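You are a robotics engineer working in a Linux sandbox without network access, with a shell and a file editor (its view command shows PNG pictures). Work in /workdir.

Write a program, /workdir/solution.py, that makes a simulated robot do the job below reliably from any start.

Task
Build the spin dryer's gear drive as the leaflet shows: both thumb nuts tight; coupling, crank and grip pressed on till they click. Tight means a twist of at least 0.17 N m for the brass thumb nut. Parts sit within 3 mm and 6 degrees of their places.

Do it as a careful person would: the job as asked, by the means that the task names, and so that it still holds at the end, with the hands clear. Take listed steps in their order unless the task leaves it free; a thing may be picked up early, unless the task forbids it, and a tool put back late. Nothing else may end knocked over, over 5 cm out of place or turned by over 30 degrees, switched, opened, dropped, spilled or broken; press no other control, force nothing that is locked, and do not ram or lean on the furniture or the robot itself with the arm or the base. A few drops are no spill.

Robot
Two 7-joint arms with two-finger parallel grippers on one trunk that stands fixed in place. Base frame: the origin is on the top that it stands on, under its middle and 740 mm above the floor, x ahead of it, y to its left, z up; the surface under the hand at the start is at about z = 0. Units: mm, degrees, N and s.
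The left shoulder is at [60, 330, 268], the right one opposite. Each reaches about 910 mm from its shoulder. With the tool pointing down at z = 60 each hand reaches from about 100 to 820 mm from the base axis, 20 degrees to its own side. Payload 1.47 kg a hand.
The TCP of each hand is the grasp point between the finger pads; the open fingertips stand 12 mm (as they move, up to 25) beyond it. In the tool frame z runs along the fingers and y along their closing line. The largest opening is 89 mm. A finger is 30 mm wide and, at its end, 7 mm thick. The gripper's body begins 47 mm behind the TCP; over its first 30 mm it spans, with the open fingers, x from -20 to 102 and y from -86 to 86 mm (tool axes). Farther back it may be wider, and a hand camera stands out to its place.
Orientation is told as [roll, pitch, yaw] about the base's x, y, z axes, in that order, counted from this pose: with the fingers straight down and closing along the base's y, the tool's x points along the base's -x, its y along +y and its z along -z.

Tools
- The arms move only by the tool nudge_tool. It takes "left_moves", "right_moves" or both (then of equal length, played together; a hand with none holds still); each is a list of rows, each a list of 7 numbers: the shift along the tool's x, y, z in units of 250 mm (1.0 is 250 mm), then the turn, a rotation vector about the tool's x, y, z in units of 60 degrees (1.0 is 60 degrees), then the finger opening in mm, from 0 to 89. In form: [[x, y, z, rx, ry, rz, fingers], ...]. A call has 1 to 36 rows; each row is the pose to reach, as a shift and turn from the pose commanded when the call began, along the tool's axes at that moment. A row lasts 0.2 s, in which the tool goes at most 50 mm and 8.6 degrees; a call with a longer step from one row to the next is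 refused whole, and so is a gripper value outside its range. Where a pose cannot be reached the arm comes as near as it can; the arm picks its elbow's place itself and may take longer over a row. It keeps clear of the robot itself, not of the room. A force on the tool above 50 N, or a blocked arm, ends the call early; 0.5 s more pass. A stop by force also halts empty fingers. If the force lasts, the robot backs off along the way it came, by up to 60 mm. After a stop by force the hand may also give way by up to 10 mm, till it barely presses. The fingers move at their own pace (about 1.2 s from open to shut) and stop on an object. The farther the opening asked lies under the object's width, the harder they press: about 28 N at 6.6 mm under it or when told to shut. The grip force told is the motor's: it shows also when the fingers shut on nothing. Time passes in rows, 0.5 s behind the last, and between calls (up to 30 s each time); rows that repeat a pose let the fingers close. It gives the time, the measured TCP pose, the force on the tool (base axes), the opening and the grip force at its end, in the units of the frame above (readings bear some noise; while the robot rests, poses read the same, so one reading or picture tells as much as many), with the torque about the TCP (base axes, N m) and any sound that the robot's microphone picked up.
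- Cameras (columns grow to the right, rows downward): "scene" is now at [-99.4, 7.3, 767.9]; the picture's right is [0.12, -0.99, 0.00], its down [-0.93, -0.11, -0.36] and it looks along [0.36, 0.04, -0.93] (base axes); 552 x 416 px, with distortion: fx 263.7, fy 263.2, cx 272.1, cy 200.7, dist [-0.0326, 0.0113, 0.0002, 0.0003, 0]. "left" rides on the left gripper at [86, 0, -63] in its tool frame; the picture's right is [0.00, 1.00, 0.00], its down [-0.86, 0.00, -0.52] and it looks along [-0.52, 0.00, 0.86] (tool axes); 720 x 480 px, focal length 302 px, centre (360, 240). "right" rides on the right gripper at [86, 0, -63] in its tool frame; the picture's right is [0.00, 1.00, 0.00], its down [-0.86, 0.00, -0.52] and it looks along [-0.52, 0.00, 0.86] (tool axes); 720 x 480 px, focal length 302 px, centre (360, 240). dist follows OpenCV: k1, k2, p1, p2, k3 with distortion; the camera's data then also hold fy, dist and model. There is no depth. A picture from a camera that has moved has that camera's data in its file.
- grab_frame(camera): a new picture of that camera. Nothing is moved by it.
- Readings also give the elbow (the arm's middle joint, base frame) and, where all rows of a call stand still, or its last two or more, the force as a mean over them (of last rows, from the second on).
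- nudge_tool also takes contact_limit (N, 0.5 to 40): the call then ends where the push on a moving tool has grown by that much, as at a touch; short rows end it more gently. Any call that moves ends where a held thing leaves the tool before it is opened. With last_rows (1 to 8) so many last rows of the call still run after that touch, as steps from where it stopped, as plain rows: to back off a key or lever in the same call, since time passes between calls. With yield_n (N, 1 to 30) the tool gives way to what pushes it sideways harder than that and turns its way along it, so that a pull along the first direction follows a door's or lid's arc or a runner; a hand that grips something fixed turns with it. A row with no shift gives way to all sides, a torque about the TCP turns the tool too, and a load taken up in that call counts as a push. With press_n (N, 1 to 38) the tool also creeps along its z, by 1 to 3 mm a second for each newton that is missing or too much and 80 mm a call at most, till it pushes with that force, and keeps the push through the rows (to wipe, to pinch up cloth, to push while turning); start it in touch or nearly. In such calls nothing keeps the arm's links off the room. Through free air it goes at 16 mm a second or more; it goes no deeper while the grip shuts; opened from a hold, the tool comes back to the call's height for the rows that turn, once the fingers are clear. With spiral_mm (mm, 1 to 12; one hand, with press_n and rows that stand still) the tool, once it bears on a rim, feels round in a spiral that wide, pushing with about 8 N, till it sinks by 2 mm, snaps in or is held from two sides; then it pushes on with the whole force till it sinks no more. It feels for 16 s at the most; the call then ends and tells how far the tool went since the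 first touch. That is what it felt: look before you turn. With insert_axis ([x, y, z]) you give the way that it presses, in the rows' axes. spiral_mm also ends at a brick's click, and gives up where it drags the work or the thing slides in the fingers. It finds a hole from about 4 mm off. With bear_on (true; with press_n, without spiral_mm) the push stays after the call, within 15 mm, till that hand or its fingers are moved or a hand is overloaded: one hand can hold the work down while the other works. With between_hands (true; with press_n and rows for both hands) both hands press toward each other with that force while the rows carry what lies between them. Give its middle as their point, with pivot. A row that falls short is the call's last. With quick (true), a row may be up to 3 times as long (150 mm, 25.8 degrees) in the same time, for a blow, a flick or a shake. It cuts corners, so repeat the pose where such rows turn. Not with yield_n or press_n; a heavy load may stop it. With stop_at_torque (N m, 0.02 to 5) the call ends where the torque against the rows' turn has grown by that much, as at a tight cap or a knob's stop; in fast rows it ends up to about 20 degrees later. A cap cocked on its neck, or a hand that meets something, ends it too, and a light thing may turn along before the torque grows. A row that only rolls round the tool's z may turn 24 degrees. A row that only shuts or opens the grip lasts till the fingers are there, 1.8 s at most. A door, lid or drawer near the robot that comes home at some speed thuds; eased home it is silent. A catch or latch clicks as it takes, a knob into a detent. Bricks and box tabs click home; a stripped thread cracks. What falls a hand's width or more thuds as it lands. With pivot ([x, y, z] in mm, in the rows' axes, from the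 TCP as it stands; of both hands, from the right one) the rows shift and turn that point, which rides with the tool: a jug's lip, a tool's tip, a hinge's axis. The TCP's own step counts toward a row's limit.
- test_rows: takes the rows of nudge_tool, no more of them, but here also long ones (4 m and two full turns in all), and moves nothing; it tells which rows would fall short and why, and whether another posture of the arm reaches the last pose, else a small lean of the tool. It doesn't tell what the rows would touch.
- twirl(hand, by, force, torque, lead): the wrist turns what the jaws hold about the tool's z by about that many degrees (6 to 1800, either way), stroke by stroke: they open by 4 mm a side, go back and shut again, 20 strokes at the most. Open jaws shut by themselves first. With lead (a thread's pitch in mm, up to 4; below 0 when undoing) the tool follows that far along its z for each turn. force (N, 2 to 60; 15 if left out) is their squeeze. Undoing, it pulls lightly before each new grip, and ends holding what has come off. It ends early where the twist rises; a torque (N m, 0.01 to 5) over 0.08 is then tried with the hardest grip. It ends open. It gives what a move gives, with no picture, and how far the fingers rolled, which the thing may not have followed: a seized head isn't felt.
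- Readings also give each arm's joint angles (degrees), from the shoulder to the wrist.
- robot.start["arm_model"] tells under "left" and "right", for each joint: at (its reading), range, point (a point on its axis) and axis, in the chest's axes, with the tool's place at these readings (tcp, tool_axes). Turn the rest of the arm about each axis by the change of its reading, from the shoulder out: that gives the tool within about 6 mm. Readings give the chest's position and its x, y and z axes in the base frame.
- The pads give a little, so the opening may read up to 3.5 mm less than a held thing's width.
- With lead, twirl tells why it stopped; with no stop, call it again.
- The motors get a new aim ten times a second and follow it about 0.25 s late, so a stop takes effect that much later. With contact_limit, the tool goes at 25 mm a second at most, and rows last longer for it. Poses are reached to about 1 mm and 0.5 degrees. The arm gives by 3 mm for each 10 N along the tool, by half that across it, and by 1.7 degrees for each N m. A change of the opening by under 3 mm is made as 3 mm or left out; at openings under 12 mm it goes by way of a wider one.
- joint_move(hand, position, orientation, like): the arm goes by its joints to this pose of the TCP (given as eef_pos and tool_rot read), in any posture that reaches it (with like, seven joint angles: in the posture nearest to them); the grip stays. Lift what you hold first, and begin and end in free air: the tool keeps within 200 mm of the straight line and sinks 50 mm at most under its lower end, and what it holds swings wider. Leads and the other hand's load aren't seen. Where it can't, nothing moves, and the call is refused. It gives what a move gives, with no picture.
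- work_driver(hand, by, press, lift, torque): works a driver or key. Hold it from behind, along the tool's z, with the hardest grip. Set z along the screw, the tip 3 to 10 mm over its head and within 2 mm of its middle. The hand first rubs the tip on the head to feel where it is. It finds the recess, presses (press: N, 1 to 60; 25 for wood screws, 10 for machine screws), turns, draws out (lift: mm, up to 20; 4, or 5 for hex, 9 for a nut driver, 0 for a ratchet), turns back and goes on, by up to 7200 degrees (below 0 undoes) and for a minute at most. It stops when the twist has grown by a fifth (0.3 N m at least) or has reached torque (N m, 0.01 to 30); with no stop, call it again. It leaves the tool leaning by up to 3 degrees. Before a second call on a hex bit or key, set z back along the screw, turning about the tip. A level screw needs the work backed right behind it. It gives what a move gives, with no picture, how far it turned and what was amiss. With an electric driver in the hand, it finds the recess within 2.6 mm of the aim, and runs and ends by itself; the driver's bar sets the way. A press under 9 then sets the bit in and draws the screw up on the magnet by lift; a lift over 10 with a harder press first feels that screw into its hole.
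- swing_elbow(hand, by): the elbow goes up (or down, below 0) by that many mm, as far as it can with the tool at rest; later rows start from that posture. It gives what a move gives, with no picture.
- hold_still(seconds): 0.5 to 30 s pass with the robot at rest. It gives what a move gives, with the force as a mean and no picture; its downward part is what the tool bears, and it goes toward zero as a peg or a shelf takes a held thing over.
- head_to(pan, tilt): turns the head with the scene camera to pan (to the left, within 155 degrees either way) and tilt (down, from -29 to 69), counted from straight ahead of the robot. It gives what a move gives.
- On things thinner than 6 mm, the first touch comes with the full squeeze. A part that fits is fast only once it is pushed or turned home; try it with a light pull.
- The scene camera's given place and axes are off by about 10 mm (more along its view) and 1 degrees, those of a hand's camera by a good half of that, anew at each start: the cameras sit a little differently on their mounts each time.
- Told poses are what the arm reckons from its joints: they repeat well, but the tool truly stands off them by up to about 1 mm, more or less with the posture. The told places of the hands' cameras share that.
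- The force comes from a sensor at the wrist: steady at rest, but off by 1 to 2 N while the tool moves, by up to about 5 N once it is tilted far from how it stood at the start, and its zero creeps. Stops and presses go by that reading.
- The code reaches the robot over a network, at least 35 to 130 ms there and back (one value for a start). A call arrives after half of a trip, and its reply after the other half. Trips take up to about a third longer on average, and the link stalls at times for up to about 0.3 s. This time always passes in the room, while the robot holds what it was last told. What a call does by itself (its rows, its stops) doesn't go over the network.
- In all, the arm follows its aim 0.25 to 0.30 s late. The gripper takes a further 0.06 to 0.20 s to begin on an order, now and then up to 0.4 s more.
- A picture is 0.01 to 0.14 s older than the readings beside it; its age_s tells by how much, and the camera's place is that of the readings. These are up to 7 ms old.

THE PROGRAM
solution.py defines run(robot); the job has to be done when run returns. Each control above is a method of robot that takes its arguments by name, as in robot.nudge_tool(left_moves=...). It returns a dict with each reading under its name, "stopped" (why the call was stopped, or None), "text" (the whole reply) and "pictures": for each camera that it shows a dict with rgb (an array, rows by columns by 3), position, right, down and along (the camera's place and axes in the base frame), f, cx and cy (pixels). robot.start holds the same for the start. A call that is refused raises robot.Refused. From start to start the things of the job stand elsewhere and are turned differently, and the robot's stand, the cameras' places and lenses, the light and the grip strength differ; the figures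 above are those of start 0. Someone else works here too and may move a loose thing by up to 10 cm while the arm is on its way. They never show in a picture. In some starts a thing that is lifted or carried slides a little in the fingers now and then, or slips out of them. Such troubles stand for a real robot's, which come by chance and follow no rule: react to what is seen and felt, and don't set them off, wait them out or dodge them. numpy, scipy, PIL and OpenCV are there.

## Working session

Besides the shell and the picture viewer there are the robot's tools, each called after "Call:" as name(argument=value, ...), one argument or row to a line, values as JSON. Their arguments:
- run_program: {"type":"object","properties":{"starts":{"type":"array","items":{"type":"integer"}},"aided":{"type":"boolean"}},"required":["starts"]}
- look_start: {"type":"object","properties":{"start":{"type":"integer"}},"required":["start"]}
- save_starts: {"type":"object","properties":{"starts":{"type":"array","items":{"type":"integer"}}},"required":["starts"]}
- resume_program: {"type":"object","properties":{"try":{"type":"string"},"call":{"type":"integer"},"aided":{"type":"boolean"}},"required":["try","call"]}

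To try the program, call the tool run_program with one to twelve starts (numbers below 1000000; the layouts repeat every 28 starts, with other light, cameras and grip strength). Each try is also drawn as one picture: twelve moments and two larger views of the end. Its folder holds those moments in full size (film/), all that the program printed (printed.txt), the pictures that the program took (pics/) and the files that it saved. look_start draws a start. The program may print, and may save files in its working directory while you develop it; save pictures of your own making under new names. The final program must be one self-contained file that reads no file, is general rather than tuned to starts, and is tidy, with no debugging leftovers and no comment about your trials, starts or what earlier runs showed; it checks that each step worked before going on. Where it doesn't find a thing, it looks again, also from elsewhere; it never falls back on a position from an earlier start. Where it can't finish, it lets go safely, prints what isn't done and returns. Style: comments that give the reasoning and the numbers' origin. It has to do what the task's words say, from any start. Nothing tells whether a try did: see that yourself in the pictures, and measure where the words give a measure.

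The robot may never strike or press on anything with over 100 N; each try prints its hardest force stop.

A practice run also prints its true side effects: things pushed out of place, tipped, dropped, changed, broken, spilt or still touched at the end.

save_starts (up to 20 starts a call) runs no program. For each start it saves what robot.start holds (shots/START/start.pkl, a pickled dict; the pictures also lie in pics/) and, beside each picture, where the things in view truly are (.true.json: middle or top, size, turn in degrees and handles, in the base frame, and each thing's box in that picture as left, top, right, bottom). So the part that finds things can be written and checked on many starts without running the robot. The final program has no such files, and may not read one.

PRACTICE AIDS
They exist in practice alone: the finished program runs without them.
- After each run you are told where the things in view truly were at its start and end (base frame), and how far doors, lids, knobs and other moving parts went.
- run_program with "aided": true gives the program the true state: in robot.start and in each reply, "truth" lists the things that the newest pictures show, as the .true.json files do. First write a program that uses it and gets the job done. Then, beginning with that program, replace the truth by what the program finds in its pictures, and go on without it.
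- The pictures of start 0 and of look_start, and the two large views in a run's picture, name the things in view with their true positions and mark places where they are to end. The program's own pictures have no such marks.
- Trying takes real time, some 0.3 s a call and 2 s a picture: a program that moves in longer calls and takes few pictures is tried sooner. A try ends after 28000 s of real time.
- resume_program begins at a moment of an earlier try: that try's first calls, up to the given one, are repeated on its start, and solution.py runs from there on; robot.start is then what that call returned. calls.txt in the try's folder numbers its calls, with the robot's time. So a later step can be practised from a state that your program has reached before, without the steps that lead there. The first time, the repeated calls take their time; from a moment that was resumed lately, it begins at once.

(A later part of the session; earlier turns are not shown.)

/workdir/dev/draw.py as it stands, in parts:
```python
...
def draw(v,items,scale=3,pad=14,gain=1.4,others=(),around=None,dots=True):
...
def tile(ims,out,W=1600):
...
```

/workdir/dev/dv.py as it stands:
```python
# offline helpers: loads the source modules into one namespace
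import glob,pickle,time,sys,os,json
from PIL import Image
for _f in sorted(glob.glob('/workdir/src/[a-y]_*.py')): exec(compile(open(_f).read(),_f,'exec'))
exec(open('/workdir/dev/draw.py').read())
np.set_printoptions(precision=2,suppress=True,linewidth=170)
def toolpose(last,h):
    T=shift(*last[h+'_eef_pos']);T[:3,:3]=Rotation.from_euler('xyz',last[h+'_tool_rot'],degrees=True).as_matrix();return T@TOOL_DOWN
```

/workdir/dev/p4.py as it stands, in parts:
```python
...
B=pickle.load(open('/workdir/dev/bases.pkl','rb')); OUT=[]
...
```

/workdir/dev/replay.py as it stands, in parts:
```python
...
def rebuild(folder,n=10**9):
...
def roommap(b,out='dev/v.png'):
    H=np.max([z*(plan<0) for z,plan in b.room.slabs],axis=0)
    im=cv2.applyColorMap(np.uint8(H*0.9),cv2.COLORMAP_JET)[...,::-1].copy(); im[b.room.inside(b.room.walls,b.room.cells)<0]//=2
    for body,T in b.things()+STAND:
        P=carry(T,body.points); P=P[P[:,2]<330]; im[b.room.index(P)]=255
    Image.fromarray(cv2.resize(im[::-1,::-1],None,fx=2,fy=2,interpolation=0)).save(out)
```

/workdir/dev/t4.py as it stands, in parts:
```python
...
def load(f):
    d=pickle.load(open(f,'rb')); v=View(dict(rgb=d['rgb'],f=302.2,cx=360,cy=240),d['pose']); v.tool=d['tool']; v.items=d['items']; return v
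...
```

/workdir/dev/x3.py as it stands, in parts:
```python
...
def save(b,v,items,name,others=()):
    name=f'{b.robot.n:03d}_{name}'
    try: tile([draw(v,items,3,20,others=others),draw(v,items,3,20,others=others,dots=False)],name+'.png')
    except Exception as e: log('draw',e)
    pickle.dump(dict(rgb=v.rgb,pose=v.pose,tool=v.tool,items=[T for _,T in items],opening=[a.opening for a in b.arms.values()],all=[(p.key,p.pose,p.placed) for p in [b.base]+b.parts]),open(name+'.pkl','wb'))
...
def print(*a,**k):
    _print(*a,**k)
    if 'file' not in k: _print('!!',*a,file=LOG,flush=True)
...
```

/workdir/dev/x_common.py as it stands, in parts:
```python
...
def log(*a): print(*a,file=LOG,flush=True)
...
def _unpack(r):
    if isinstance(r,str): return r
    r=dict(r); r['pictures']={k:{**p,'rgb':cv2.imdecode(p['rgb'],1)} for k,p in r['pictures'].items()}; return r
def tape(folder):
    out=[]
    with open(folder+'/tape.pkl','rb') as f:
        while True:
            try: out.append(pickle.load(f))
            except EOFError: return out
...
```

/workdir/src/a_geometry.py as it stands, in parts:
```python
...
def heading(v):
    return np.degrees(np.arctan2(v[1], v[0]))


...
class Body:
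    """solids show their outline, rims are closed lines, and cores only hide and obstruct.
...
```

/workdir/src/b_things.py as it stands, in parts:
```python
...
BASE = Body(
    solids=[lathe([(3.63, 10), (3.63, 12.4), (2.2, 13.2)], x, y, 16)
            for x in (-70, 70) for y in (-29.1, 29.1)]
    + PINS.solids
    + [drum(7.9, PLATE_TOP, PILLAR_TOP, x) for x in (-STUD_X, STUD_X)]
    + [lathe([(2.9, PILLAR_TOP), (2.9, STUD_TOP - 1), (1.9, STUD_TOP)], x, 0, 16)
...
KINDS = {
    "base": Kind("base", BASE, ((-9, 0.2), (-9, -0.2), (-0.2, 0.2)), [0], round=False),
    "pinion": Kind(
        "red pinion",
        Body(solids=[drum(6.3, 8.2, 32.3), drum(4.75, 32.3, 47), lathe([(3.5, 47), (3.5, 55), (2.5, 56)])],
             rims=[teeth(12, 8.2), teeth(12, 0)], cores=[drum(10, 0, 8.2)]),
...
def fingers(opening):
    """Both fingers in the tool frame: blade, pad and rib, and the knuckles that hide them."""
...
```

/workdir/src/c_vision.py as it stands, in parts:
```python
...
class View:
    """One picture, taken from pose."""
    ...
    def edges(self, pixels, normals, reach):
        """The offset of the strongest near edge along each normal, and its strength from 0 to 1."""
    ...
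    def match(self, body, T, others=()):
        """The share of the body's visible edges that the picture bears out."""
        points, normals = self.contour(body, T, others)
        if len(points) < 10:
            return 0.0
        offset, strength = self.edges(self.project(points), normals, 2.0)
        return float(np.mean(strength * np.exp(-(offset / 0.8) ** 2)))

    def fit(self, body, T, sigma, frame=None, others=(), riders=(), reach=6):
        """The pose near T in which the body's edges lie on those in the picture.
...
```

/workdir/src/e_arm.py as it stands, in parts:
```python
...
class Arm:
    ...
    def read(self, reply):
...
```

```bash
cd /workdir && cat > dev/r1.py <<'E'
exec(open('/workdir/dev/replay.py').read())
for n in (30,200,330):
    b=rebuild('018_start6',n); print(n,b.room.edges.round(2).tolist(),b.room.walls.round(2).tolist())
roommap(b)
E
time python3 dev/r1.py; grep -n "^SEARCH\|^SCREW\|^MOUNT\|^TAKE" -A1 runs/018_start6/log.txt | grep -v "^--" | cut -c1-100 | head -70
```

```text
30 [[-0.24, 0.97, 570.63], [-0.97, -0.24, 118.28], [0.24, -0.97, 821.54], [0.97, 0.24, 757.03]] [[-0.24, 0.97, 585.63], [0.24, -0.97, 836.54], [0.97, 0.24, 772.03]]
200 [[-0.24, 0.97, 570.63], [-0.97, -0.24, 118.28], [0.24, -0.97, 821.54], [0.97, 0.24, 757.03]] [[-0.24, 0.97, 585.63], [0.24, -0.97, 836.54], [0.97, 0.24, 772.03]]
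330 [[-0.23, 0.97, 643.91], [-0.97, -0.23, 121.36], [0.23, -0.97, 821.24], [0.97, 0.23, 759.03]] [[-0.23, 0.97, 658.91], [0.23, -0.97, 836.24], [0.97, 0.23, 774.03]]
3:SEARCH
4-#3 joint hand=left | t9 347.6 11 349.9 / -0.2 0 41.8 F 0 -0.4 0.2 Tz 0.0 w 50.0 0.0 q 46 -10 1 107
28:TAKE pinion right [ 0.   0.  39.5] lean 0 rate 16.6 cpu 15
29-#26 nudge r1[0 0 0 0 0 0 28.6] | t52 435.9 -467.1 329.9 / 0.1 0 -80.1 F 0.2 0.1 0.1 Tz 0.01 w 28.
43:MOUNT pinion spin 15 rate 16.6
44-#37 joint hand=right | t71 300.1 -99.5 132 / -0.2 0 -75.9 F 0.2 0.1 0.1 Tz 0.02 w 12.4 27.5 q 43 
59:TAKE white left [ 0.   0.  47.2] lean 0 rate 8.4 cpu 18
60-#46 nudge l1[0 0 0 0 0 0 28.4] | t88 452.8 154.6 279.7 / 0.1 0 5.9 F -0.1 -0.2 -0.2 Tz -0.01 w 28
78:MOUNT white spin 124 rate 22.6
79-#59 joint hand=left | t113 274.4 -42.9 150.2 / 0.2 0 90.2 F 0.2 0.1 -0.1 Tz 0.0 w 12.0 27.5 q 60 
94:TAKE spacer right [ 3.5  6.1 28.9] lean 0 rate 17.8 cpu 23
95-#68 nudge r1[0 0 0 0 0 0 34] | t131 -107.4 -143.9 419.9 / 0.3 0 42.1 F 0.3 0.1 0.2 Tz 0.01 w 33.6
110:MOUNT spacer spin 120 rate 10.3
111-#80 joint hand=left | t152 408.1 77.6 350.3 / 0 0.2 114 F -0.1 -0.5 0.5 Tz -0.02 w 20.0 0.0 q 36
127:TAKE yellow right [ 0.   0.  55.5] lean 0 rate 25.6 cpu 27
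128-#90 nudge r1[0 0 0 0 0 0 29.8] | t172 281.7 -24.8 120.5 / 0.3 0.4 -76.9 F 0.1 0.3 -0.2 Tz 0.01 w
143:MOUNT yellow spin 219 rate 21.9
144-#100 joint hand=right | t191 298.5 105 167.5 / 0.5 0.1 -134.9 F 0 0.3 -0.5 Tz 0.0 w 14.0 28.0 q 
159:TAKE bridge right [ 0.   0.  26.6] lean 0 rate 14.0 cpu 29
160-#109 nudge r1[0 0 0 0 0 0 48] | t209 283.3 -32.1 159.7 / -0.2 0.1 92.3 F 0 0.2 -0.2 Tz 0.02 w 47
172:MOUNT bridge spin 0 rate 20.7
173-#118 joint hand=right | t223 289.8 -59.5 152.9 / 0.1 0.4 103.7 F 0.1 0 -1.2 Tz 0.01 w 32.0 27.7 
188:MOUNT bridge spin 0 rate 20.7
189-#129 joint hand=right | t281 293 -59.2 153.1 / 0.1 0.6 102.8 F -0.1 0.1 -1.2 Tz 0.01 w 32.0 27.8
204:MOUNT bridge spin 0 rate 20.7
205-#140 joint hand=right | t338 293.6 -59.8 152.5 / 0.3 0.3 102.7 F 0.2 0.1 -1.2 Tz 0.01 w 32.0 28.
224:TAKE nut right [ 0.   0.  28.4] lean 0 rate 16.9 cpu 34
225-#153 nudge r1[0 0 0 0 0 0 40.8] | t399 289.9 -59.6 152.7 / 0.1 0.8 103.8 F -0.1 0.2 -0.2 Tz 0.01
237:MOUNT nut spin 150 rate 14.5
238-#162 joint hand=right | t414 269.3 24.5 162 / 0.2 0 147.8 F 0 0.2 -0.4 Tz 0.0 w 24.8 27.7 q 56 -
252:SCREW
253-#170 nudge r1[0 0 0 0 0 0 33.8] | t427 271 24.6 162.1 / -0.2 -0.2 147.9 F -0.2 0.3 -0.1 Tz -0.01
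298:SCREW
299-#212 nudge r1[0 0 0 0 0 0 33.8] | t537 270.6 25.9 166.5 / 0.1 -0.1 -122.3 F 0 0.1 0 Tz -0.01 w 3
309:SEARCH
310-#219 joint hand=right | t550 259.8 15.9 330.2 / 0 -0.1 0 F 0 0 -0.1 Tz -0.01 w 32.0 0.0 q 61 -16
391:SEARCH
392-#299 joint hand=right | t709 243.1 177.4 365 / 0.2 0.1 -109.7 F 0 0.1 0.2 Tz -0.02 w 32.0 0.0 q 
407:TAKE nut right [ 0.  17.4 26.5] lean 69 rate 25.7 cpu 55
408-#313 nudge r1[0 0 0 0 0 0 40.8] | t740 459.7 -329.8 329.8 / 0 0.3 120.2 F -0.1 0.2 0.3 Tz -0.02 
417:SEARCH
418-#320 joint hand=right | t751 260.8 16.8 330.4 / 0.1 0.1 179.9 F 0.1 0.4 0.1 Tz -0.02 w 41.2 0.1 
496:SEARCH
497-#397 joint hand=left | t900 497.3 647.7 419.9 / 0 0 126 F 0.2 -0.4 -0.4 Tz 0.01 w 20.0 0.0 q -35
523:TAKE nut right [-2.3  8.5 30.9] lean 45 rate 7.6 cpu 82
524-#422 nudge r1[0 0 0 0 0 0 40.8] | t949 366.6 -73.2 329.8 / 0 0 100.1 F 0.1 0.3 0.2 Tz -0.03 w 41
533:SEARCH
534-#429 joint hand=right | t962 406.9 -42.7 158.6 / 1.7 22.2 75.2 F -0.5 1.6 1.1 Tz 0.05 w 41.2 0.2
622:SEARCH
623-#516 joint hand=left | t1133 260.1 -17.2 330.6 / 0 0 179.9 F 0.3 -0.1 -0.6 Tz 0.02 w 20.0 0.1 q 
689:SEARCH
690-#581 joint hand=left | t1269 200.4 87.4 329.8 / -0.1 -0.1 59.9 F 0.3 -0.3 -0.9 Tz 0.01 w 20.0 0.
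760:SEARCH
761-#650 joint hand=right | t1406 320.1 120.9 330 / 0.1 0 -179.9 F 0.5 0.5 0.1 Tz -0.02 w 41.2 0.0 q
838:TAKE nut right [ 0.   0.  28.4] lean 0 rate 19.4 cpu 159
839-#726 nudge r1[0 0 0 0 0 0 40.8] | t1552 -368.3 -806 149.7 / 0.1 0.2 18 F 0.5 0.9 -0.1 Tz -0.03 w
853:SEARCH
854-#738 joint hand=right | t1573 260.1 16.3 330.3 / -0.1 0 0.1 F 0.5 0.9 0 Tz -0.01 w 41.2 0.0 q 56
936:SEARCH
937-#819 joint hand=right | t1733 260.9 15.9 330 / 0 0.1 0.1 F 0.1 0.8 -0.2 Tz -0.02 w 41.2 0.1 q 59
1015:SEARCH
1016-#896 joint hand=left | t1892 259.8 -17 330.4 / 0 0 -0.1 F 0.2 0.4 -0.6 Tz 0.02 w 20.0 0.0 q 59 
1026:TAKE nut right [ 0.   0.  28.4] lean 0 rate 4.6 cpu 204
1027-#905 nudge r1[0 0 0 0 0 0 40.8] | t1905 -433.5 -549.8 209.9 / -0.1 -0.1 174.1 F 0.5 0.6 -0.7 Tz
1039:SEARCH
1040-#915 joint hand=right | t1921 260.3 15.8 330.3 / -0.2 -0.1 -179.9 F 0.6 0.6 -0.7 Tz -0.04 w 41.
1116:SEARCH
1117-#990 joint hand=right | t2068 347.6 -649 349.7 / -0.1 0.2 -78.1 F 0.3 0.4 -0.3 Tz -0.02 w 41.2 
1191:SEARCH
1192-#1063 joint hand=left | t2201 588.5 219.5 420.3 / 0.2 0.1 137.9 F 0.7 0.4 -1.6 Tz 0.03 w 20.0 0
real	0m19.483s
user	0m35.961s
sys	0m1.637s
```

```bash
cd /workdir && cat > dev/r2.py <<'E'
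exec(open('/workdir/dev/replay.py').read())
tp=tape('/workdir/runs/018_start6')
ims=[]
for n,(name,r) in enumerate(tp):
    if name=='grab_frame' and 330<n<1300:
        (c,p),=r['pictures'].items()
        if c=='left' and p['position'][1]>250 and p['position'][0]>300: print(n,np.round(p['position']),np.round(p['along'],2)); ims.append((n,cv2.imdecode(p['rgb'],1)))
b=rebuild('018_start6',467); print(b.room.walls.round(2)); roommap(b)
st=_unpack(tp[0][1])
import itertools
sel=ims[:4]
W=np.vstack([np.hstack([i for _,i in sel[:2]]),np.hstack([i for _,i in sel[2:4]])])
Image.fromarray(W).save('dev/w.png')
Image.fromarray(st['pictures']['scene']['rgb']).resize((1104,832)).save('dev/w2.png')
E
python3 dev/r2.py; sed -n 568,574p runs/018_start6/log.txt | cut -c1-250
```

```text
340 [667. 331. 393.] [-0.52 -0.   -0.85]
386 [307. 320. 303.] [ 0.09 -0.51 -0.86]
476 [308. 319. 304.] [ 0.09 -0.51 -0.86]
526 [417. 254. 394.] [ 0.26  0.45 -0.86]
553 [307. 320. 303.] [ 0.09 -0.51 -0.86]
616 [383. 254. 393.] [-0.26  0.45 -0.86]
618 [308. 320. 304.] [ 0.09 -0.51 -0.86]
671 [667. 330. 393.] [-0.52  0.   -0.85]
747 [503. 406. 393.] [-0.26 -0.45 -0.85]
778 [504. 255. 304.] [-0.26  0.44 -0.86]
818 [390. 370. 393.] [-0.4   0.33 -0.86]
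826 [384. 255. 393.] [-0.26  0.45 -0.86]
857 [338. 512. 393.] [-0.09 -0.51 -0.85]
875 [307. 321. 303.] [ 0.09 -0.51 -0.86]
923 [384. 405. 394.] [-0.26 -0.45 -0.86]
1028 [308. 321. 303.] [ 0.09 -0.51 -0.86]
1091 [308. 320. 304.] [ 0.09 -0.51 -0.86]
1218 [308. 320. 304.] [ 0.09 -0.51 -0.86]
1278 [307. 320. 303.] [ 0.09 -0.51 -0.86]
[[ -0.23   0.97 658.91]
 [  0.23  -0.97 836.62]
 [  0.97   0.23 803.43]]
#463 grab_ camera=right 
#464 joint hand=right | t1038 407.1 -131 330 / 0.1 0.1 120.1 F 0.4 0.3 0.3 Tz -0.04 w 41.2 0.0 q 29 -15 1 116 0 79 90  
#465 joint hand=right | t1040 435.1 -467.4 330.4 / -0.2 0 100.1 F 0.8 0.3 0.4 Tz -0.04 w 41.2 0.0 q -20 -16 0 116 0 79 60  
#466 grab_ camera=right 
#467 joint hand=left | t1042 551.9 495 329.5 / 1.9 4.1 -179 F -9.5 -7.4 -4 Tz -0.67 w 20.0 0.0 q -20 5 0 95 3 77 -20 STOP stopped (left hand): the force on the tool passed its limit at 74 N (the readings are from after the stop) stops so far: 1, the 
#468 joint hand=left | t1044 511.8 243.8 334.9 / 2.2 -0.4 -139.7 F 0.1 -0.3 -0.3 Tz 0.02 w 20.0 0.0 q 10 -5 0 105 2 78 50  stops so far: 1, the hardest at 74 N
#469 joint hand=left | t1046 366.2 72.5 329.7 / 0.1 0.1 -100 F 0 -0.5 -0.3 Tz 0.0 w 20.0 0.1 q 38 -15 2 116 0 79 120  stops so far: 1, the hardest at 74 N
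```

View /workdir/dev/w.png

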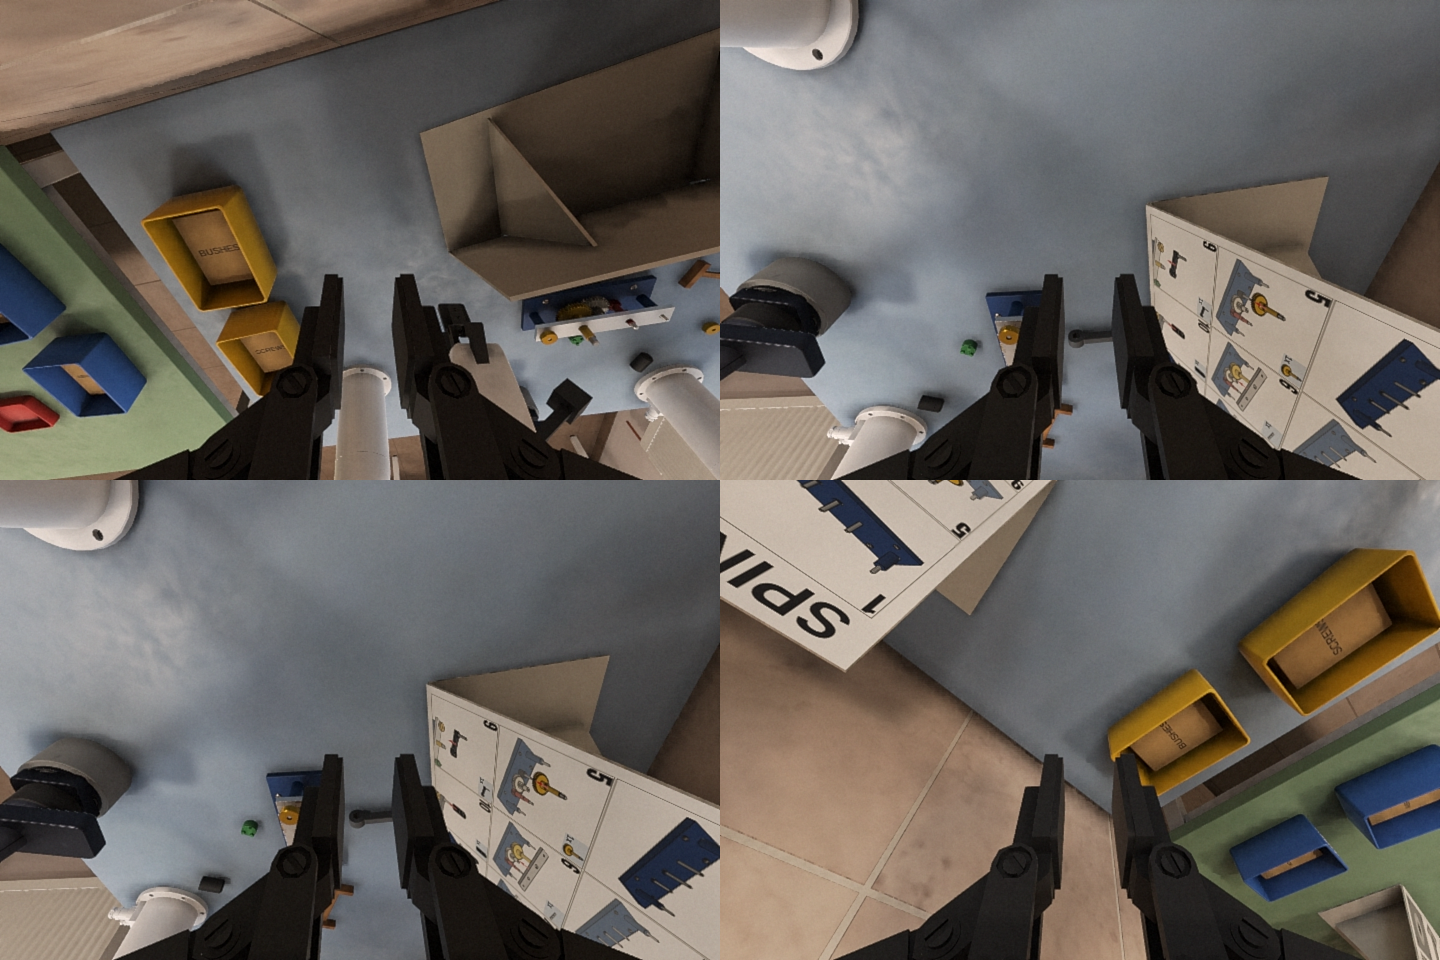

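View /workdir/dev/w2.png

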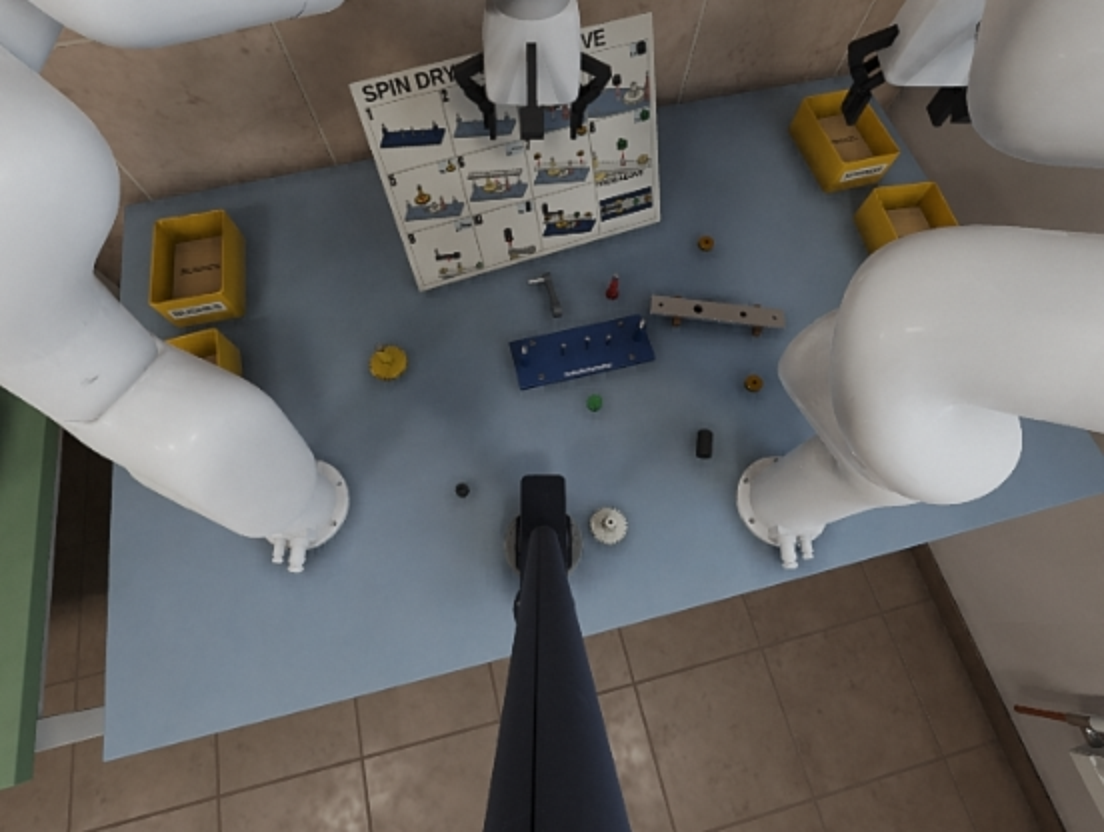

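View /workdir/dev/v.png

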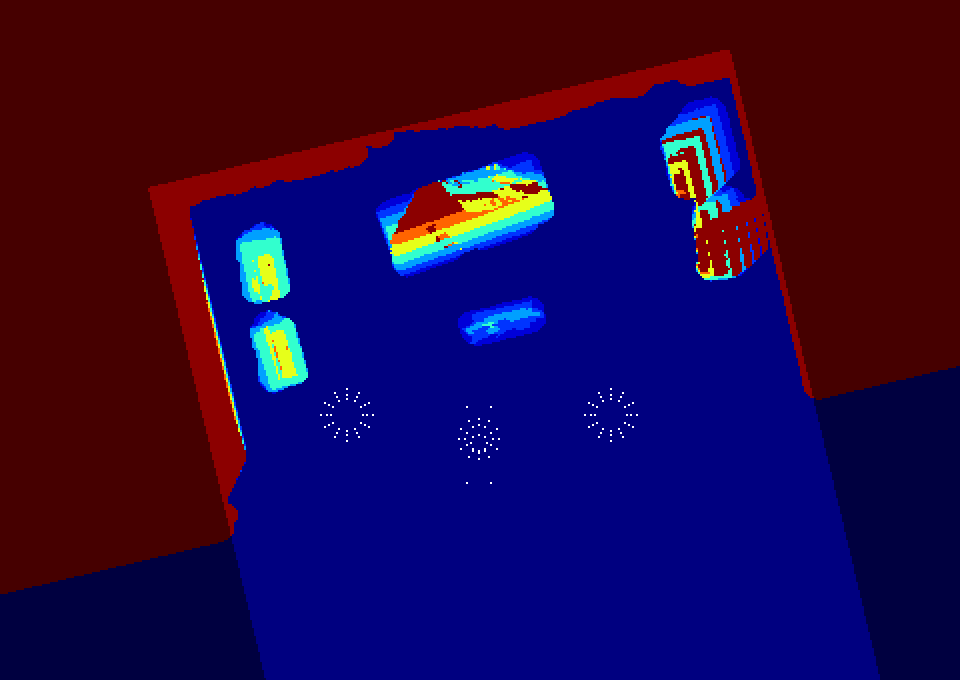

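```bash
cd /workdir && sed -n 159,223p runs/018_start6/log.txt | cut -c1-260; grep -n "base" runs/018_start6/log.txt | head -24 | cut -c1-100; grep -i -A3 "base\|drive" runs/018_start6/*.txt | grep -i "yaw\|turn" | head
```

```text
TAKE bridge right [ 0.   0.  26.6] lean 0 rate 14.0 cpu 29
#109 nudge r1[0 0 0 0 0 0 48] | t209 283.3 -32.1 159.7 / -0.2 0.1 92.3 F 0 0.2 -0.2 Tz 0.02 w 47.6 0.0   
#110 joint hand=right | t211 351.4 -271.2 120.6 / 0.2 -0.1 82.7 F 0 0.2 0 Tz 0.01 w 47.6 0.1 q 10 -25 2 160 1 45 108  
#111 grab_ camera=right 
  seen bridge [ 352.  -271.3   14. ] y-97.5 t0.0 d [ 0.6 -0.4] m0.86 TRUTH d[ 0.   0.7 -0.5] y-98.0 t0 z[14.0, 21.0]
#112 nudge r19[0.2 -0.9 80 0.2 0.1 0.2 48] contact_limit=8 | t216 352.4 -271.7 40.5 / -0.2 -0.1 82.2 F 0 0.1 0.1 Tz 0.02 w 47.6 0.0   
#113 grab_ camera=right 
  seen bridge [ 352.1 -271.4   14. ] y-97.5 t0.0 d [ 0.1 -0. ] m0.85 TRUTH d[ 0.1  0.6 -0.5] y-98.0 t0 z[14.0, 21.0]
#114 nudge r3[-0.3 0.3 -0.1 -0.2 0.1 -0.3 48] contact_limit=8 | t218 352.5 -270.7 40.5 / 0.2 0.4 82.7 F 0 0 -0.2 Tz 0.0 w 47.6 0.1   
#115 nudge r1[0 0 0 0 0 0 0] | t219 352.5 -270.7 40.5 / 0.2 0.4 82.7 F -1.3 0.3 3.3 Tz -0.02 w 32.0 27.8   
#116 grab_ camera=right 
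#117 nudge r8[0.3 0.1 -80.1 0 0 0 0] | t221 351.9 -270.8 120.9 / 0 0.4 82.7 F 0 0.1 -1.4 Tz 0.02 w 32.0 28.0   
  held [ 0.5 -0.1 26.6] m0.78 TRUTH d[  0.2   0.7 -80.5] y-97.0 t0 z[94.0, 102.0]
MOUNT bridge spin 0 rate 20.7
#118 joint hand=right | t223 289.8 -59.5 152.9 / 0.1 0.4 103.7 F 0.1 0 -1.2 Tz 0.01 w 32.0 27.7 q 48 -16 2 147 0 50 126  
#119 nudge r8[0.4 -0.4 27.6 -0.1 0 0.1 0] contact_limit=6 | t226 290.4 -60.6 124.9 / 0.1 0.4 103.6 F -0.1 0.2 -1.3 Tz 0.01 w 32.0 28.4   
#120 grab_ camera=right 
  load [ 0.4 -0.  26.4] [ 0. -0. -0.] m0.75 TRUTH d[-0.8 -0.3  0.2] y-76.0 t0 z[98.0, 105.0]
  base [293.1 -60.5   1.7] y-77.2 t0.0 m0.61
#121 nudge r7[-0.2 -2.8 8.7 -0.1 0 0.7 0] contact_limit=6 | t228 293.5 -59.7 116.2 / 0.6 0.3 102.6 F -0.2 0.2 -1 Tz 0.02 w 32.0 27.8   
  insert to z 72.7
#122 nudge r26[-0.2 -0.5 46.5 0 0 0 0] contact_limit=4 | t231 294 -58.6 100.8 / 0.6 0.3 102.6 F -0.3 -0.3 0.3 Tz 0.01 w 32.0 28.1  STOP row 11 (right hand): touch 
#123 nudge r3[0 0 0 0 0 0 0] press_n=8 spiral_mm=2 | t248 294.5 -58.5 99.5 / 0.9 -0.4 101.9 F -2.5 -1.5 7.5 Tz 0.11 w 32.0 27.7   the right tool went since the first touch: [0.4, 0.2, -0.9]
#124 nudge r25[0 0 0 0 0 0 0] press_n=5 | t254 294.8 -58.9 99.6 / 0.6 -0.2 103.1 F -0.8 0.1 3.2 Tz 0.04 w 32.0 27.8   
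#125 nudge r17[0.1 -0.3 29.9 0 0 0 0] contact_limit=4 | t255 294.7 -58.6 99.5 / 0.6 -0.3 103.2 F -0.3 -0.1 0.4 Tz 0.03 w 32.0 27.7  STOP row 2 (right hand): touch 
#126 nudge r3[0 0 0 0 0 0 0] press_n=8 spiral_mm=2 | t272 295.4 -60.4 99.4 / 0.9 -0.5 104.1 F -0.9 0.5 3.9 Tz 0.03 w 32.0 28.1   the right tool went since the first touch: [1.1, -1.3, 0.0]
#127 nudge r25[0 0 0 0 0 0 0] press_n=5 | t278 295.7 -61 99.2 / 0.9 -0.5 102.6 F -1.3 -0.5 3.2 Tz 0.06 w 32.0 27.9   
!! the silver bridge plate won't go on
#128 nudge r6[-0.2 0.4 -53.7 0 0 0 0] | t280 295.7 -61 151.7 / 0.8 -0.3 102.5 F 0.1 0 -1.5 Tz 0.01 w 32.0 27.5   
MOUNT bridge spin 0 rate 20.7
#129 joint hand=right | t281 293 -59.2 153.1 / 0.1 0.6 102.8 F -0.1 0.1 -1.2 Tz 0.01 w 32.0 27.8 q 48 -16 2 146 0 50 127  
#130 nudge r8[0.4 0 27.9 -0.1 -0.2 -0.1 0] contact_limit=6 | t283 292.7 -60.1 124.6 / 0.2 0.1 102.8 F 0.1 0.1 -1.1 Tz 0.01 w 32.0 28.0   
#131 grab_ camera=right 
  load [ 0.3 -0.  26.3] [-0. -0.  0.] m0.39 TRUTH d[-0.3  0.3  0. ] y-77.0 t2 z[95.0, 109.0]
  base [293.4 -60.5   1.7] y-77.4 t0.0 m0.62
#132 nudge r7[0 -0.7 8.6 0 0.3 0.1 0] contact_limit=6 | t286 293.8 -59.9 116.1 / 0.3 0.6 102.9 F 0.1 0.3 -1.1 Tz 0.02 w 32.0 27.8   
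  insert to z 72.5
#133 nudge r26[-0.5 -0.2 46.6 0 0 0 0] contact_limit=4 | t288 294.2 -59.7 99.5 / 0.3 0.6 102.9 F -0.2 -0.2 0.2 Tz 0.01 w 32.0 27.8  STOP row 11 (right hand): touch 
#134 nudge r3[0 0 0 0 0 0 0] press_n=8 spiral_mm=2 | t306 294 -59.8 99.1 / 0.2 0.2 104.2 F 0.1 0.3 5.2 Tz 0.01 w 32.0 28.0   the right tool went since the first touch: [-0.5, -0.5, -0.4]
#135 nudge r25[0 0 0 0 0 0 0] press_n=5 | t311 293.4 -60.2 99.3 / 0.3 0.3 102.8 F 0.2 0 3.8 Tz -0.01 w 32.0 28.4   
#136 nudge r17[-0.2 -0.2 29.8 0 0 0 0] contact_limit=4 | t312 293 -60.7 99.2 / 0.4 0.1 102.8 F 0.3 0 0.4 Tz 0.0 w 32.0 27.8  STOP row 2 (right hand): touch 
#137 nudge r3[0 0 0 0 0 0 0] press_n=8 spiral_mm=2 | t330 294.1 -59.2 99.3 / 0.5 0.3 102.3 F -2 -2.4 7.2 Tz 0.09 w 32.0 28.1   the right tool went since the first touch: [0.4, 1.0, 0.1]
#138 nudge r25[0 0 0 0 0 0 0] press_n=5 | t335 294.2 -59 99.3 / 0.4 0.5 103.2 F -1.1 -1.4 5.3 Tz 0.05 w 32.0 28.0   
!! the silver bridge plate won't go on
#139 nudge r6[0.2 0.2 -53.8 0 0 0 0] | t337 294.7 -58.6 151.1 / 0.4 0.8 103.2 F -0.1 0 -1.2 Tz 0.0 w 32.0 28.0   
MOUNT bridge spin 0 rate 20.7
#140 joint hand=right | t338 293.6 -59.8 152.5 / 0.3 0.3 102.7 F 0.2 0.1 -1.2 Tz 0.01 w 32.0 28.4 q 49 -15 1 146 0 50 126  
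#141 nudge r8[-0.1 0.1 27.5 0.1 0.1 0 0] contact_limit=6 | t340 293.8 -59.9 124.4 / 0.3 0.3 102.7 F 0.1 0.1 -1 Tz 0.0 w 32.0 27.6   
#142 grab_ camera=right 
  load [ 0.2 -0.  26.2] [ 0. -0.  0.] m0.26 TRUTH d[-0.7  0.6  0.4] y-77.0 t2 z[94.0, 110.0]
  base [293.2 -60.7   1.6] y-77.4 t0.0 m0.62
#143 nudge r7[0.2 0.6 8.4 0.1 0.1 0.1 0] contact_limit=6 | t343 292.8 -59.9 116.4 / 0.4 0.7 102.7 F -0.1 0.1 -1 Tz 0.0 w 32.0 27.8   
  insert to z 72.5
#144 nudge r26[-0.6 -0.3 46.9 0 0 0 0] contact_limit=4 | t346 293.4 -60.3 99.1 / 0.4 0.7 102.7 F -0.3 -0.1 0.2 Tz 0.02 w 32.0 27.4  STOP row 12 (right hand): touch 
#145 nudge r3[0 0 0 0 0 0 0] press_n=8 spiral_mm=2 | t363 293.2 -58.5 99.2 / 0.1 0.3 102.2 F -0.3 -3.6 9 Tz 0.05 w 32.0 27.8   the right tool went since the first touch: [-0.7, 0.7, 0.0]
#146 nudge r25[0 0 0 0 0 0 0] press_n=5 | t369 292.1 -59.1 99.3 / -0.1 0.6 102.6 F 0.3 -0.2 3.3 Tz -0.01 w 32.0 27.1   
#147 nudge r17[-0.3 0.1 29.8 0 0 0 0] contact_limit=4 | t370 291.7 -58.8 98.2 / -0.1 0.9 102.6 F -0.1 0 -1 Tz 0.01 w 32.0 27.8  STOP row 2 (right hand): touch 
#148 nudge r3[0 0 0 0 0 0 0] press_n=8 spiral_mm=2 | t387 292.2 -59 99 / -0.1 0.2 104.7 F 0.9 -0.7 7.3 Tz -0.04 w 32.0 27.5   the right tool went since the first touch: [-0.8, -0.5, -0.2]
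#149 nudge r25[0 0 0 0 0 0 0] press_n=5 | t393 290.6 -60.4 74.8 / 0.3 0.7 103.4 F 1.9 0.4 -0.3 Tz -0.21 w 32.0 27.7   
  gap 2.3 side [-2.2 -0.5]
#150 nudge r1[0 0 0 0 0 0 40] | t394 289.6 -60.3 74.5 / 0.1 0.8 103.9 F -0.1 0.1 0.1 Tz 0.0 w 40.4 0.0   
#151 nudge r8[0.5 0.1 -78 0 0 0 40] | t396 289.9 -59.5 152.9 / 0.1 0.8 103.9 F -0.1 0.2 -0.2 Tz 0.01 w 40.4 0.1   
#152 grab_ camera=right 
  base [290.8 -61.2   1.5] y-76.5 t0.0 m0.62
  INSPECT bridge [-0.1 -0.4 -0.4] y-0.0 t0.0 m0.86 TRUTH d[-0.7 -0.2  0.2] y-77.0 t0 z[45.0, 52.0]
14:  found base[291. -60.] pinion[ 394. -115.] white[ 29. -89.] spacer[ 78. 110.] yellow[274. 232.] 
48:  base [291.6 -59.2   1. ] y-76.4 t0.0 m0.78
57:  base [292.2 -58.9   1.2] y-76.7 t0.0 m0.66
84:  base [291.5 -61.1   1.1] y-76.6 t0.0 m0.64
92:  base [291.4 -61.1   1. ] y-76.6 t0.0 m0.58
116:  base [291.6 -58.6   1.4] y-76.5 t0.0 m0.69
125:  base [291.4 -58.7   1.5] y-76.6 t0.0 m0.65
149:  base [290.6 -60.6   1.5] y-76.5 t0.0 m0.68
157:  base [290.4 -60.7   1.7] y-76.4 t0.0 m0.60
177:  base [293.1 -60.5   1.7] y-77.2 t0.0 m0.61
193:  base [293.4 -60.5   1.7] y-77.4 t0.0 m0.62
209:  base [293.2 -60.7   1.6] y-77.4 t0.0 m0.62
222:  base [290.8 -61.2   1.5] y-76.5 t0.0 m0.62
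242:  base [290.8 -60.9   1. ] y-76.6 t0.0 m0.21
250:  base [290.9 -60.9   1.2] y-76.6 t0.0 m0.27
406:  found base[291. -61.] nut[244.  76.]t90 nut[ 235. -316.] coupling[205. -76.] crank[361. -29.]t
522:  found base[291. -61.] nut[256.  54.] nut[ 235. -316.] coupling[205. -76.] crank[361. -29.]t90 
837:  found base[291. -61.] nut[297.  80.] nut[ 235. -316.] coupling[205. -76.] crank[361. -29.]t90 
1025:  found base[291. -61.] nut[214.  10.] nut[ 235. -316.] coupling[205. -76.] crank[361. -29.]t90
```

```bash
cd /workdir && ls runs/018_start6/ | grep -i "bridge"; cat dev/draw.py; python3 -c "
import json
for t in json.load(open('shots/6/pics/000_scene.true.json'))['things']: print(t['name'],t.get('centre'),t.get('yaw'),t.get('size'))"
```

```text
111_bridge_seen.pkl
111_bridge_seen.png
113_bridge_seen.pkl
113_bridge_seen.png
117_bridge_shut.pkl
117_bridge_shut.png
120_bridge_load.pkl
120_bridge_load.png
131_bridge_load.pkl
131_bridge_load.png
142_bridge_load.pkl
142_bridge_load.png
152_bridge_after.pkl
152_bridge_after.png
from PIL import Image
def draw(v,items,scale=3,pad=14,gain=1.4,others=(),around=None,dots=True):
    P=[v.project(v.contour(b,T,others,step=1.5)[0]) for b,T in items]; P=np.vstack(P+[np.zeros((0,2))])
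    Q=P if around is None else v.project(np.atleast_2d(around))
    if not len(Q): Q=np.array([[0,0],v.size])
    lo=np.clip(Q.min(0)-pad,0,v.size-10).astype(int);hi=np.clip(Q.max(0)+pad,lo+10,v.size).astype(int)
    im=cv2.resize(v.rgb[lo[1]:hi[1],lo[0]:hi[0]],None,fx=scale,fy=scale,interpolation=cv2.INTER_CUBIC)
    im=(255*(im/255.)**(1/gain)).astype(np.uint8)
    if dots:
      for p in ((P-lo+.5)*scale-.5).round().astype(int):
        if 0<=p[0]<im.shape[1] and 0<=p[1]<im.shape[0]: im[p[1],p[0]]=(255,0,255)
    return im
def tile(ims,out,W=1600):
    rows=[[]];x=0
    for im in ims:
        if x+im.shape[1]>W and rows[-1]: rows.append([]);x=0
        rows[-1].append(im);x+=im.shape[1]
    W=max(sum(i.shape[1] for i in r) for r in rows)
    H=sum(max(i.shape[0] for i in r) for r in rows);o=np.zeros((H,W,3),np.uint8);y=0
    for r in rows:
        x=0
        for im in r: o[y:y+im.shape[0],x:x+im.shape[1]]=im;x+=im.shape[1]
        y+=max(i.shape[0] for i in r)
    Image.fromarray(o).save(out)
red pinion [395.0, -112.0, 28.0] 104.0 [21.0, 21.0, 56.0]
white double gear [28.0, -88.0, 16.0] 80.0 [51.0, 51.0, 32.0]
black spacer [77.0, 112.0, 7.0] 45.0 [18.0, 18.0, 13.0]
yellow crank gear [274.0, 232.0, 31.0] 157.0 [57.0, 57.0, 62.0]
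silver bridge plate [352.0, -272.0, 18.0] -98.0 [206.0, 32.0, 7.0]
brass thumb nut [236.0, -315.0, 7.0] 0.0 [25.0, 24.0, 13.0]
brass thumb nut [489.0, -273.0, 7.0] 137.0 [25.0, 24.0, 13.0]
green coupling [206.0, -76.0, 8.0] -167.0 [22.0, 22.0, 16.0]
grey crank [386.0, -3.0, 11.0] -166.0 [82.0, 25.0, 38.0]
black crank grip [142.0, -230.0, 11.0] -10.0 [22.0, 22.0, 38.0]
gear drive leaflet [561.0, 28.0, 133.0] -71.0 [420.0, 193.0, 265.0]
bridge rest [352.0, -274.0, 7.0] -98.0 [135.0, 50.0, 14.0]
yellow spares bin [483.0, -601.0, 35.0] -82.0 [110.0, 160.0, 70.0]
yellow spares bin [692.0, -530.0, 35.0] -76.0 [110.0, 160.0, 70.0]
```

View /workdir/runs/018_start6/120_bridge_load.png

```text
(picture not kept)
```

```bash
cd /workdir && cat > dev/vw.py <<'E'
exec(open('/workdir/dev/replay.py').read())
_T={}
def load_view(folder,name):
    if folder not in _T: _T[folder]=_unpack(next(iter([pickle.load(open(f'/workdir/runs/{folder}/tape.pkl','rb'))]))[1])
    d=pickle.load(open(f'/workdir/runs/{folder}/{name}.pkl','rb'))
    side=d.get('side') or [l for l in open(f'/workdir/runs/{folder}/log.txt') if l.startswith('#') and 'grab_' in l and int(l.split()[0][1:])<=int(name.split('_')[0])][-1].split('camera=')[1].split()[0]
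    p=dict(_T[folder]['pictures'][side]); p['rgb']=d['rgb']
    v=View(p,d['pose'],[(fingers(d['opening'][side=='right']),d['tool'])]); v.tool=d['tool']; v.side=side
    return v,d
E
cat > dev/r3.py <<'E'
exec(open('/workdir/dev/vw.py').read())
f='018_start6'
names=sorted(os.path.basename(x)[:-4] for x in glob.glob(f'runs/{f}/*_*.pkl') if ('after' in x or 'load' in x))
names=[n for n in names if int(n.split('_')[0])<212]
NORIM=Body(solids=BASE.solids,cores=BASE.lumps[-1:])
RIM=Body(rims=BASE.rims,cores=BASE.lumps)
for n in names:
    v,d=load_view(f,n); B=d['all'][0][1].copy(); B[2,3]=0
    key=n.split('_')[1]
    oth=[(KINDS[k].body,T) for k,T,pl in d['all'][1:] if T is not None and pl]+[(KINDS[key].body,d['items'][0])]
    out=[]
    for body in (BASE,NORIM,RIM):
        T=v.fit(body,B,[3,3,3,0,0,1],others=oth,reach=6); out.append(f'{T[:3,3].round(1)} {heading(T[:,0]):.1f} m{v.match(body,T,oth):.2f}')
    print(n,v.side[0],' | '.join(out))
v,d=load_view(f,names[1]); B=d['all'][0][1]
tile([draw(v,[(BASE,B)],3,20,others=[(KINDS['pinion'].body,d['items'][0])])],'dev/v.png')
E
python3 dev/r3.py
```

```text
039_pinion_load r [291.7 -59.1   1.3] -76.5 m0.80 | [291.5 -59.8   0.3] -76.2 m0.63 | [291.3 -57.6   1.4] -76.5 m0.90
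045_pinion_after r [292.4 -59.2   0.7] -76.8 m0.67 | [292.2 -60.1  -0.3] -76.5 m0.68 | [291.9 -57.7   2.1] -76.5 m0.82
062_white_load l [291.6 -61.1  -0. ] -76.4 m0.56 | [291.5 -60.8  -0.3] -76.6 m0.57 | [292.5 -61.1  -2.2] -76.6 m0.62
067_white_after l [291.3 -61.1  -0.2] -76.7 m0.61 | [291.6 -60.6  -0.8] -76.6 m0.56 | [291.1 -61.2  -0.9] -76.6 m0.73
083_spacer_load r [291.7 -58.6   1.5] -76.5 m0.69 | [291.9 -59.6   0.4] -76.4 m0.61 | [291.6 -58.6   1.4] -76.5 m0.87
089_spacer_after r [291.6 -58.7   1.7] -76.5 m0.67 | [291.6 -59.6   0.1] -76.5 m0.65 | [291.  -59.   -0.4] -76.5 m0.82
103_yellow_load r [291.7 -59.4  -1.6] -76.6 m0.62 | [290.8 -59.9   0.5] -77.0 m0.63 | [293.  -63.    2.8] -76.6 m0.67
108_yellow_after r [290.4 -61.2   1. ] -76.6 m0.69 | [290.9 -60.4  -0.1] -76.5 m0.69 | [292.8 -66.5   8.2] -76.2 m0.70
120_bridge_load r [290.7 -60.7   0.9] -76.5 m0.86 | [290.9 -60.1  -0.2] -76.4 m0.92 | [290.6 -60.9   0. ] -76.5 m0.91
131_bridge_load r [293.3 -60.6   0.4] -77.4 m0.61 | [292.3 -60.4  -0.1] -77.3 m0.73 | [293.2 -60.7   0. ] -77.4 m0.66
142_bridge_load r [293.  -60.8   0.5] -77.4 m0.64 | [292.2 -60.5  -0.2] -77.5 m0.80 | [293.  -60.9   0.1] -77.4 m0.66
152_bridge_after r [290.7 -61.3   0.5] -76.5 m0.67 | [291.1 -60.8   0. ] -76.6 m0.63 | [290.9 -61.2   0.2] -76.2 m0.67
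164_nut_load r [293.2 -61.9   3.4] -76.5 m0.84 | [291.6 -60.6   0.9] -76.5 m0.65 | [292.6 -60.2   0.1] -76.5 m0.96
169_nut_after r [293.3 -62.1   4.7] -76.5 m0.92 | [291.7 -60.4   0.1] -76.7 m0.66 | [293.3 -62.1   4.7] -76.5 m0.95
```

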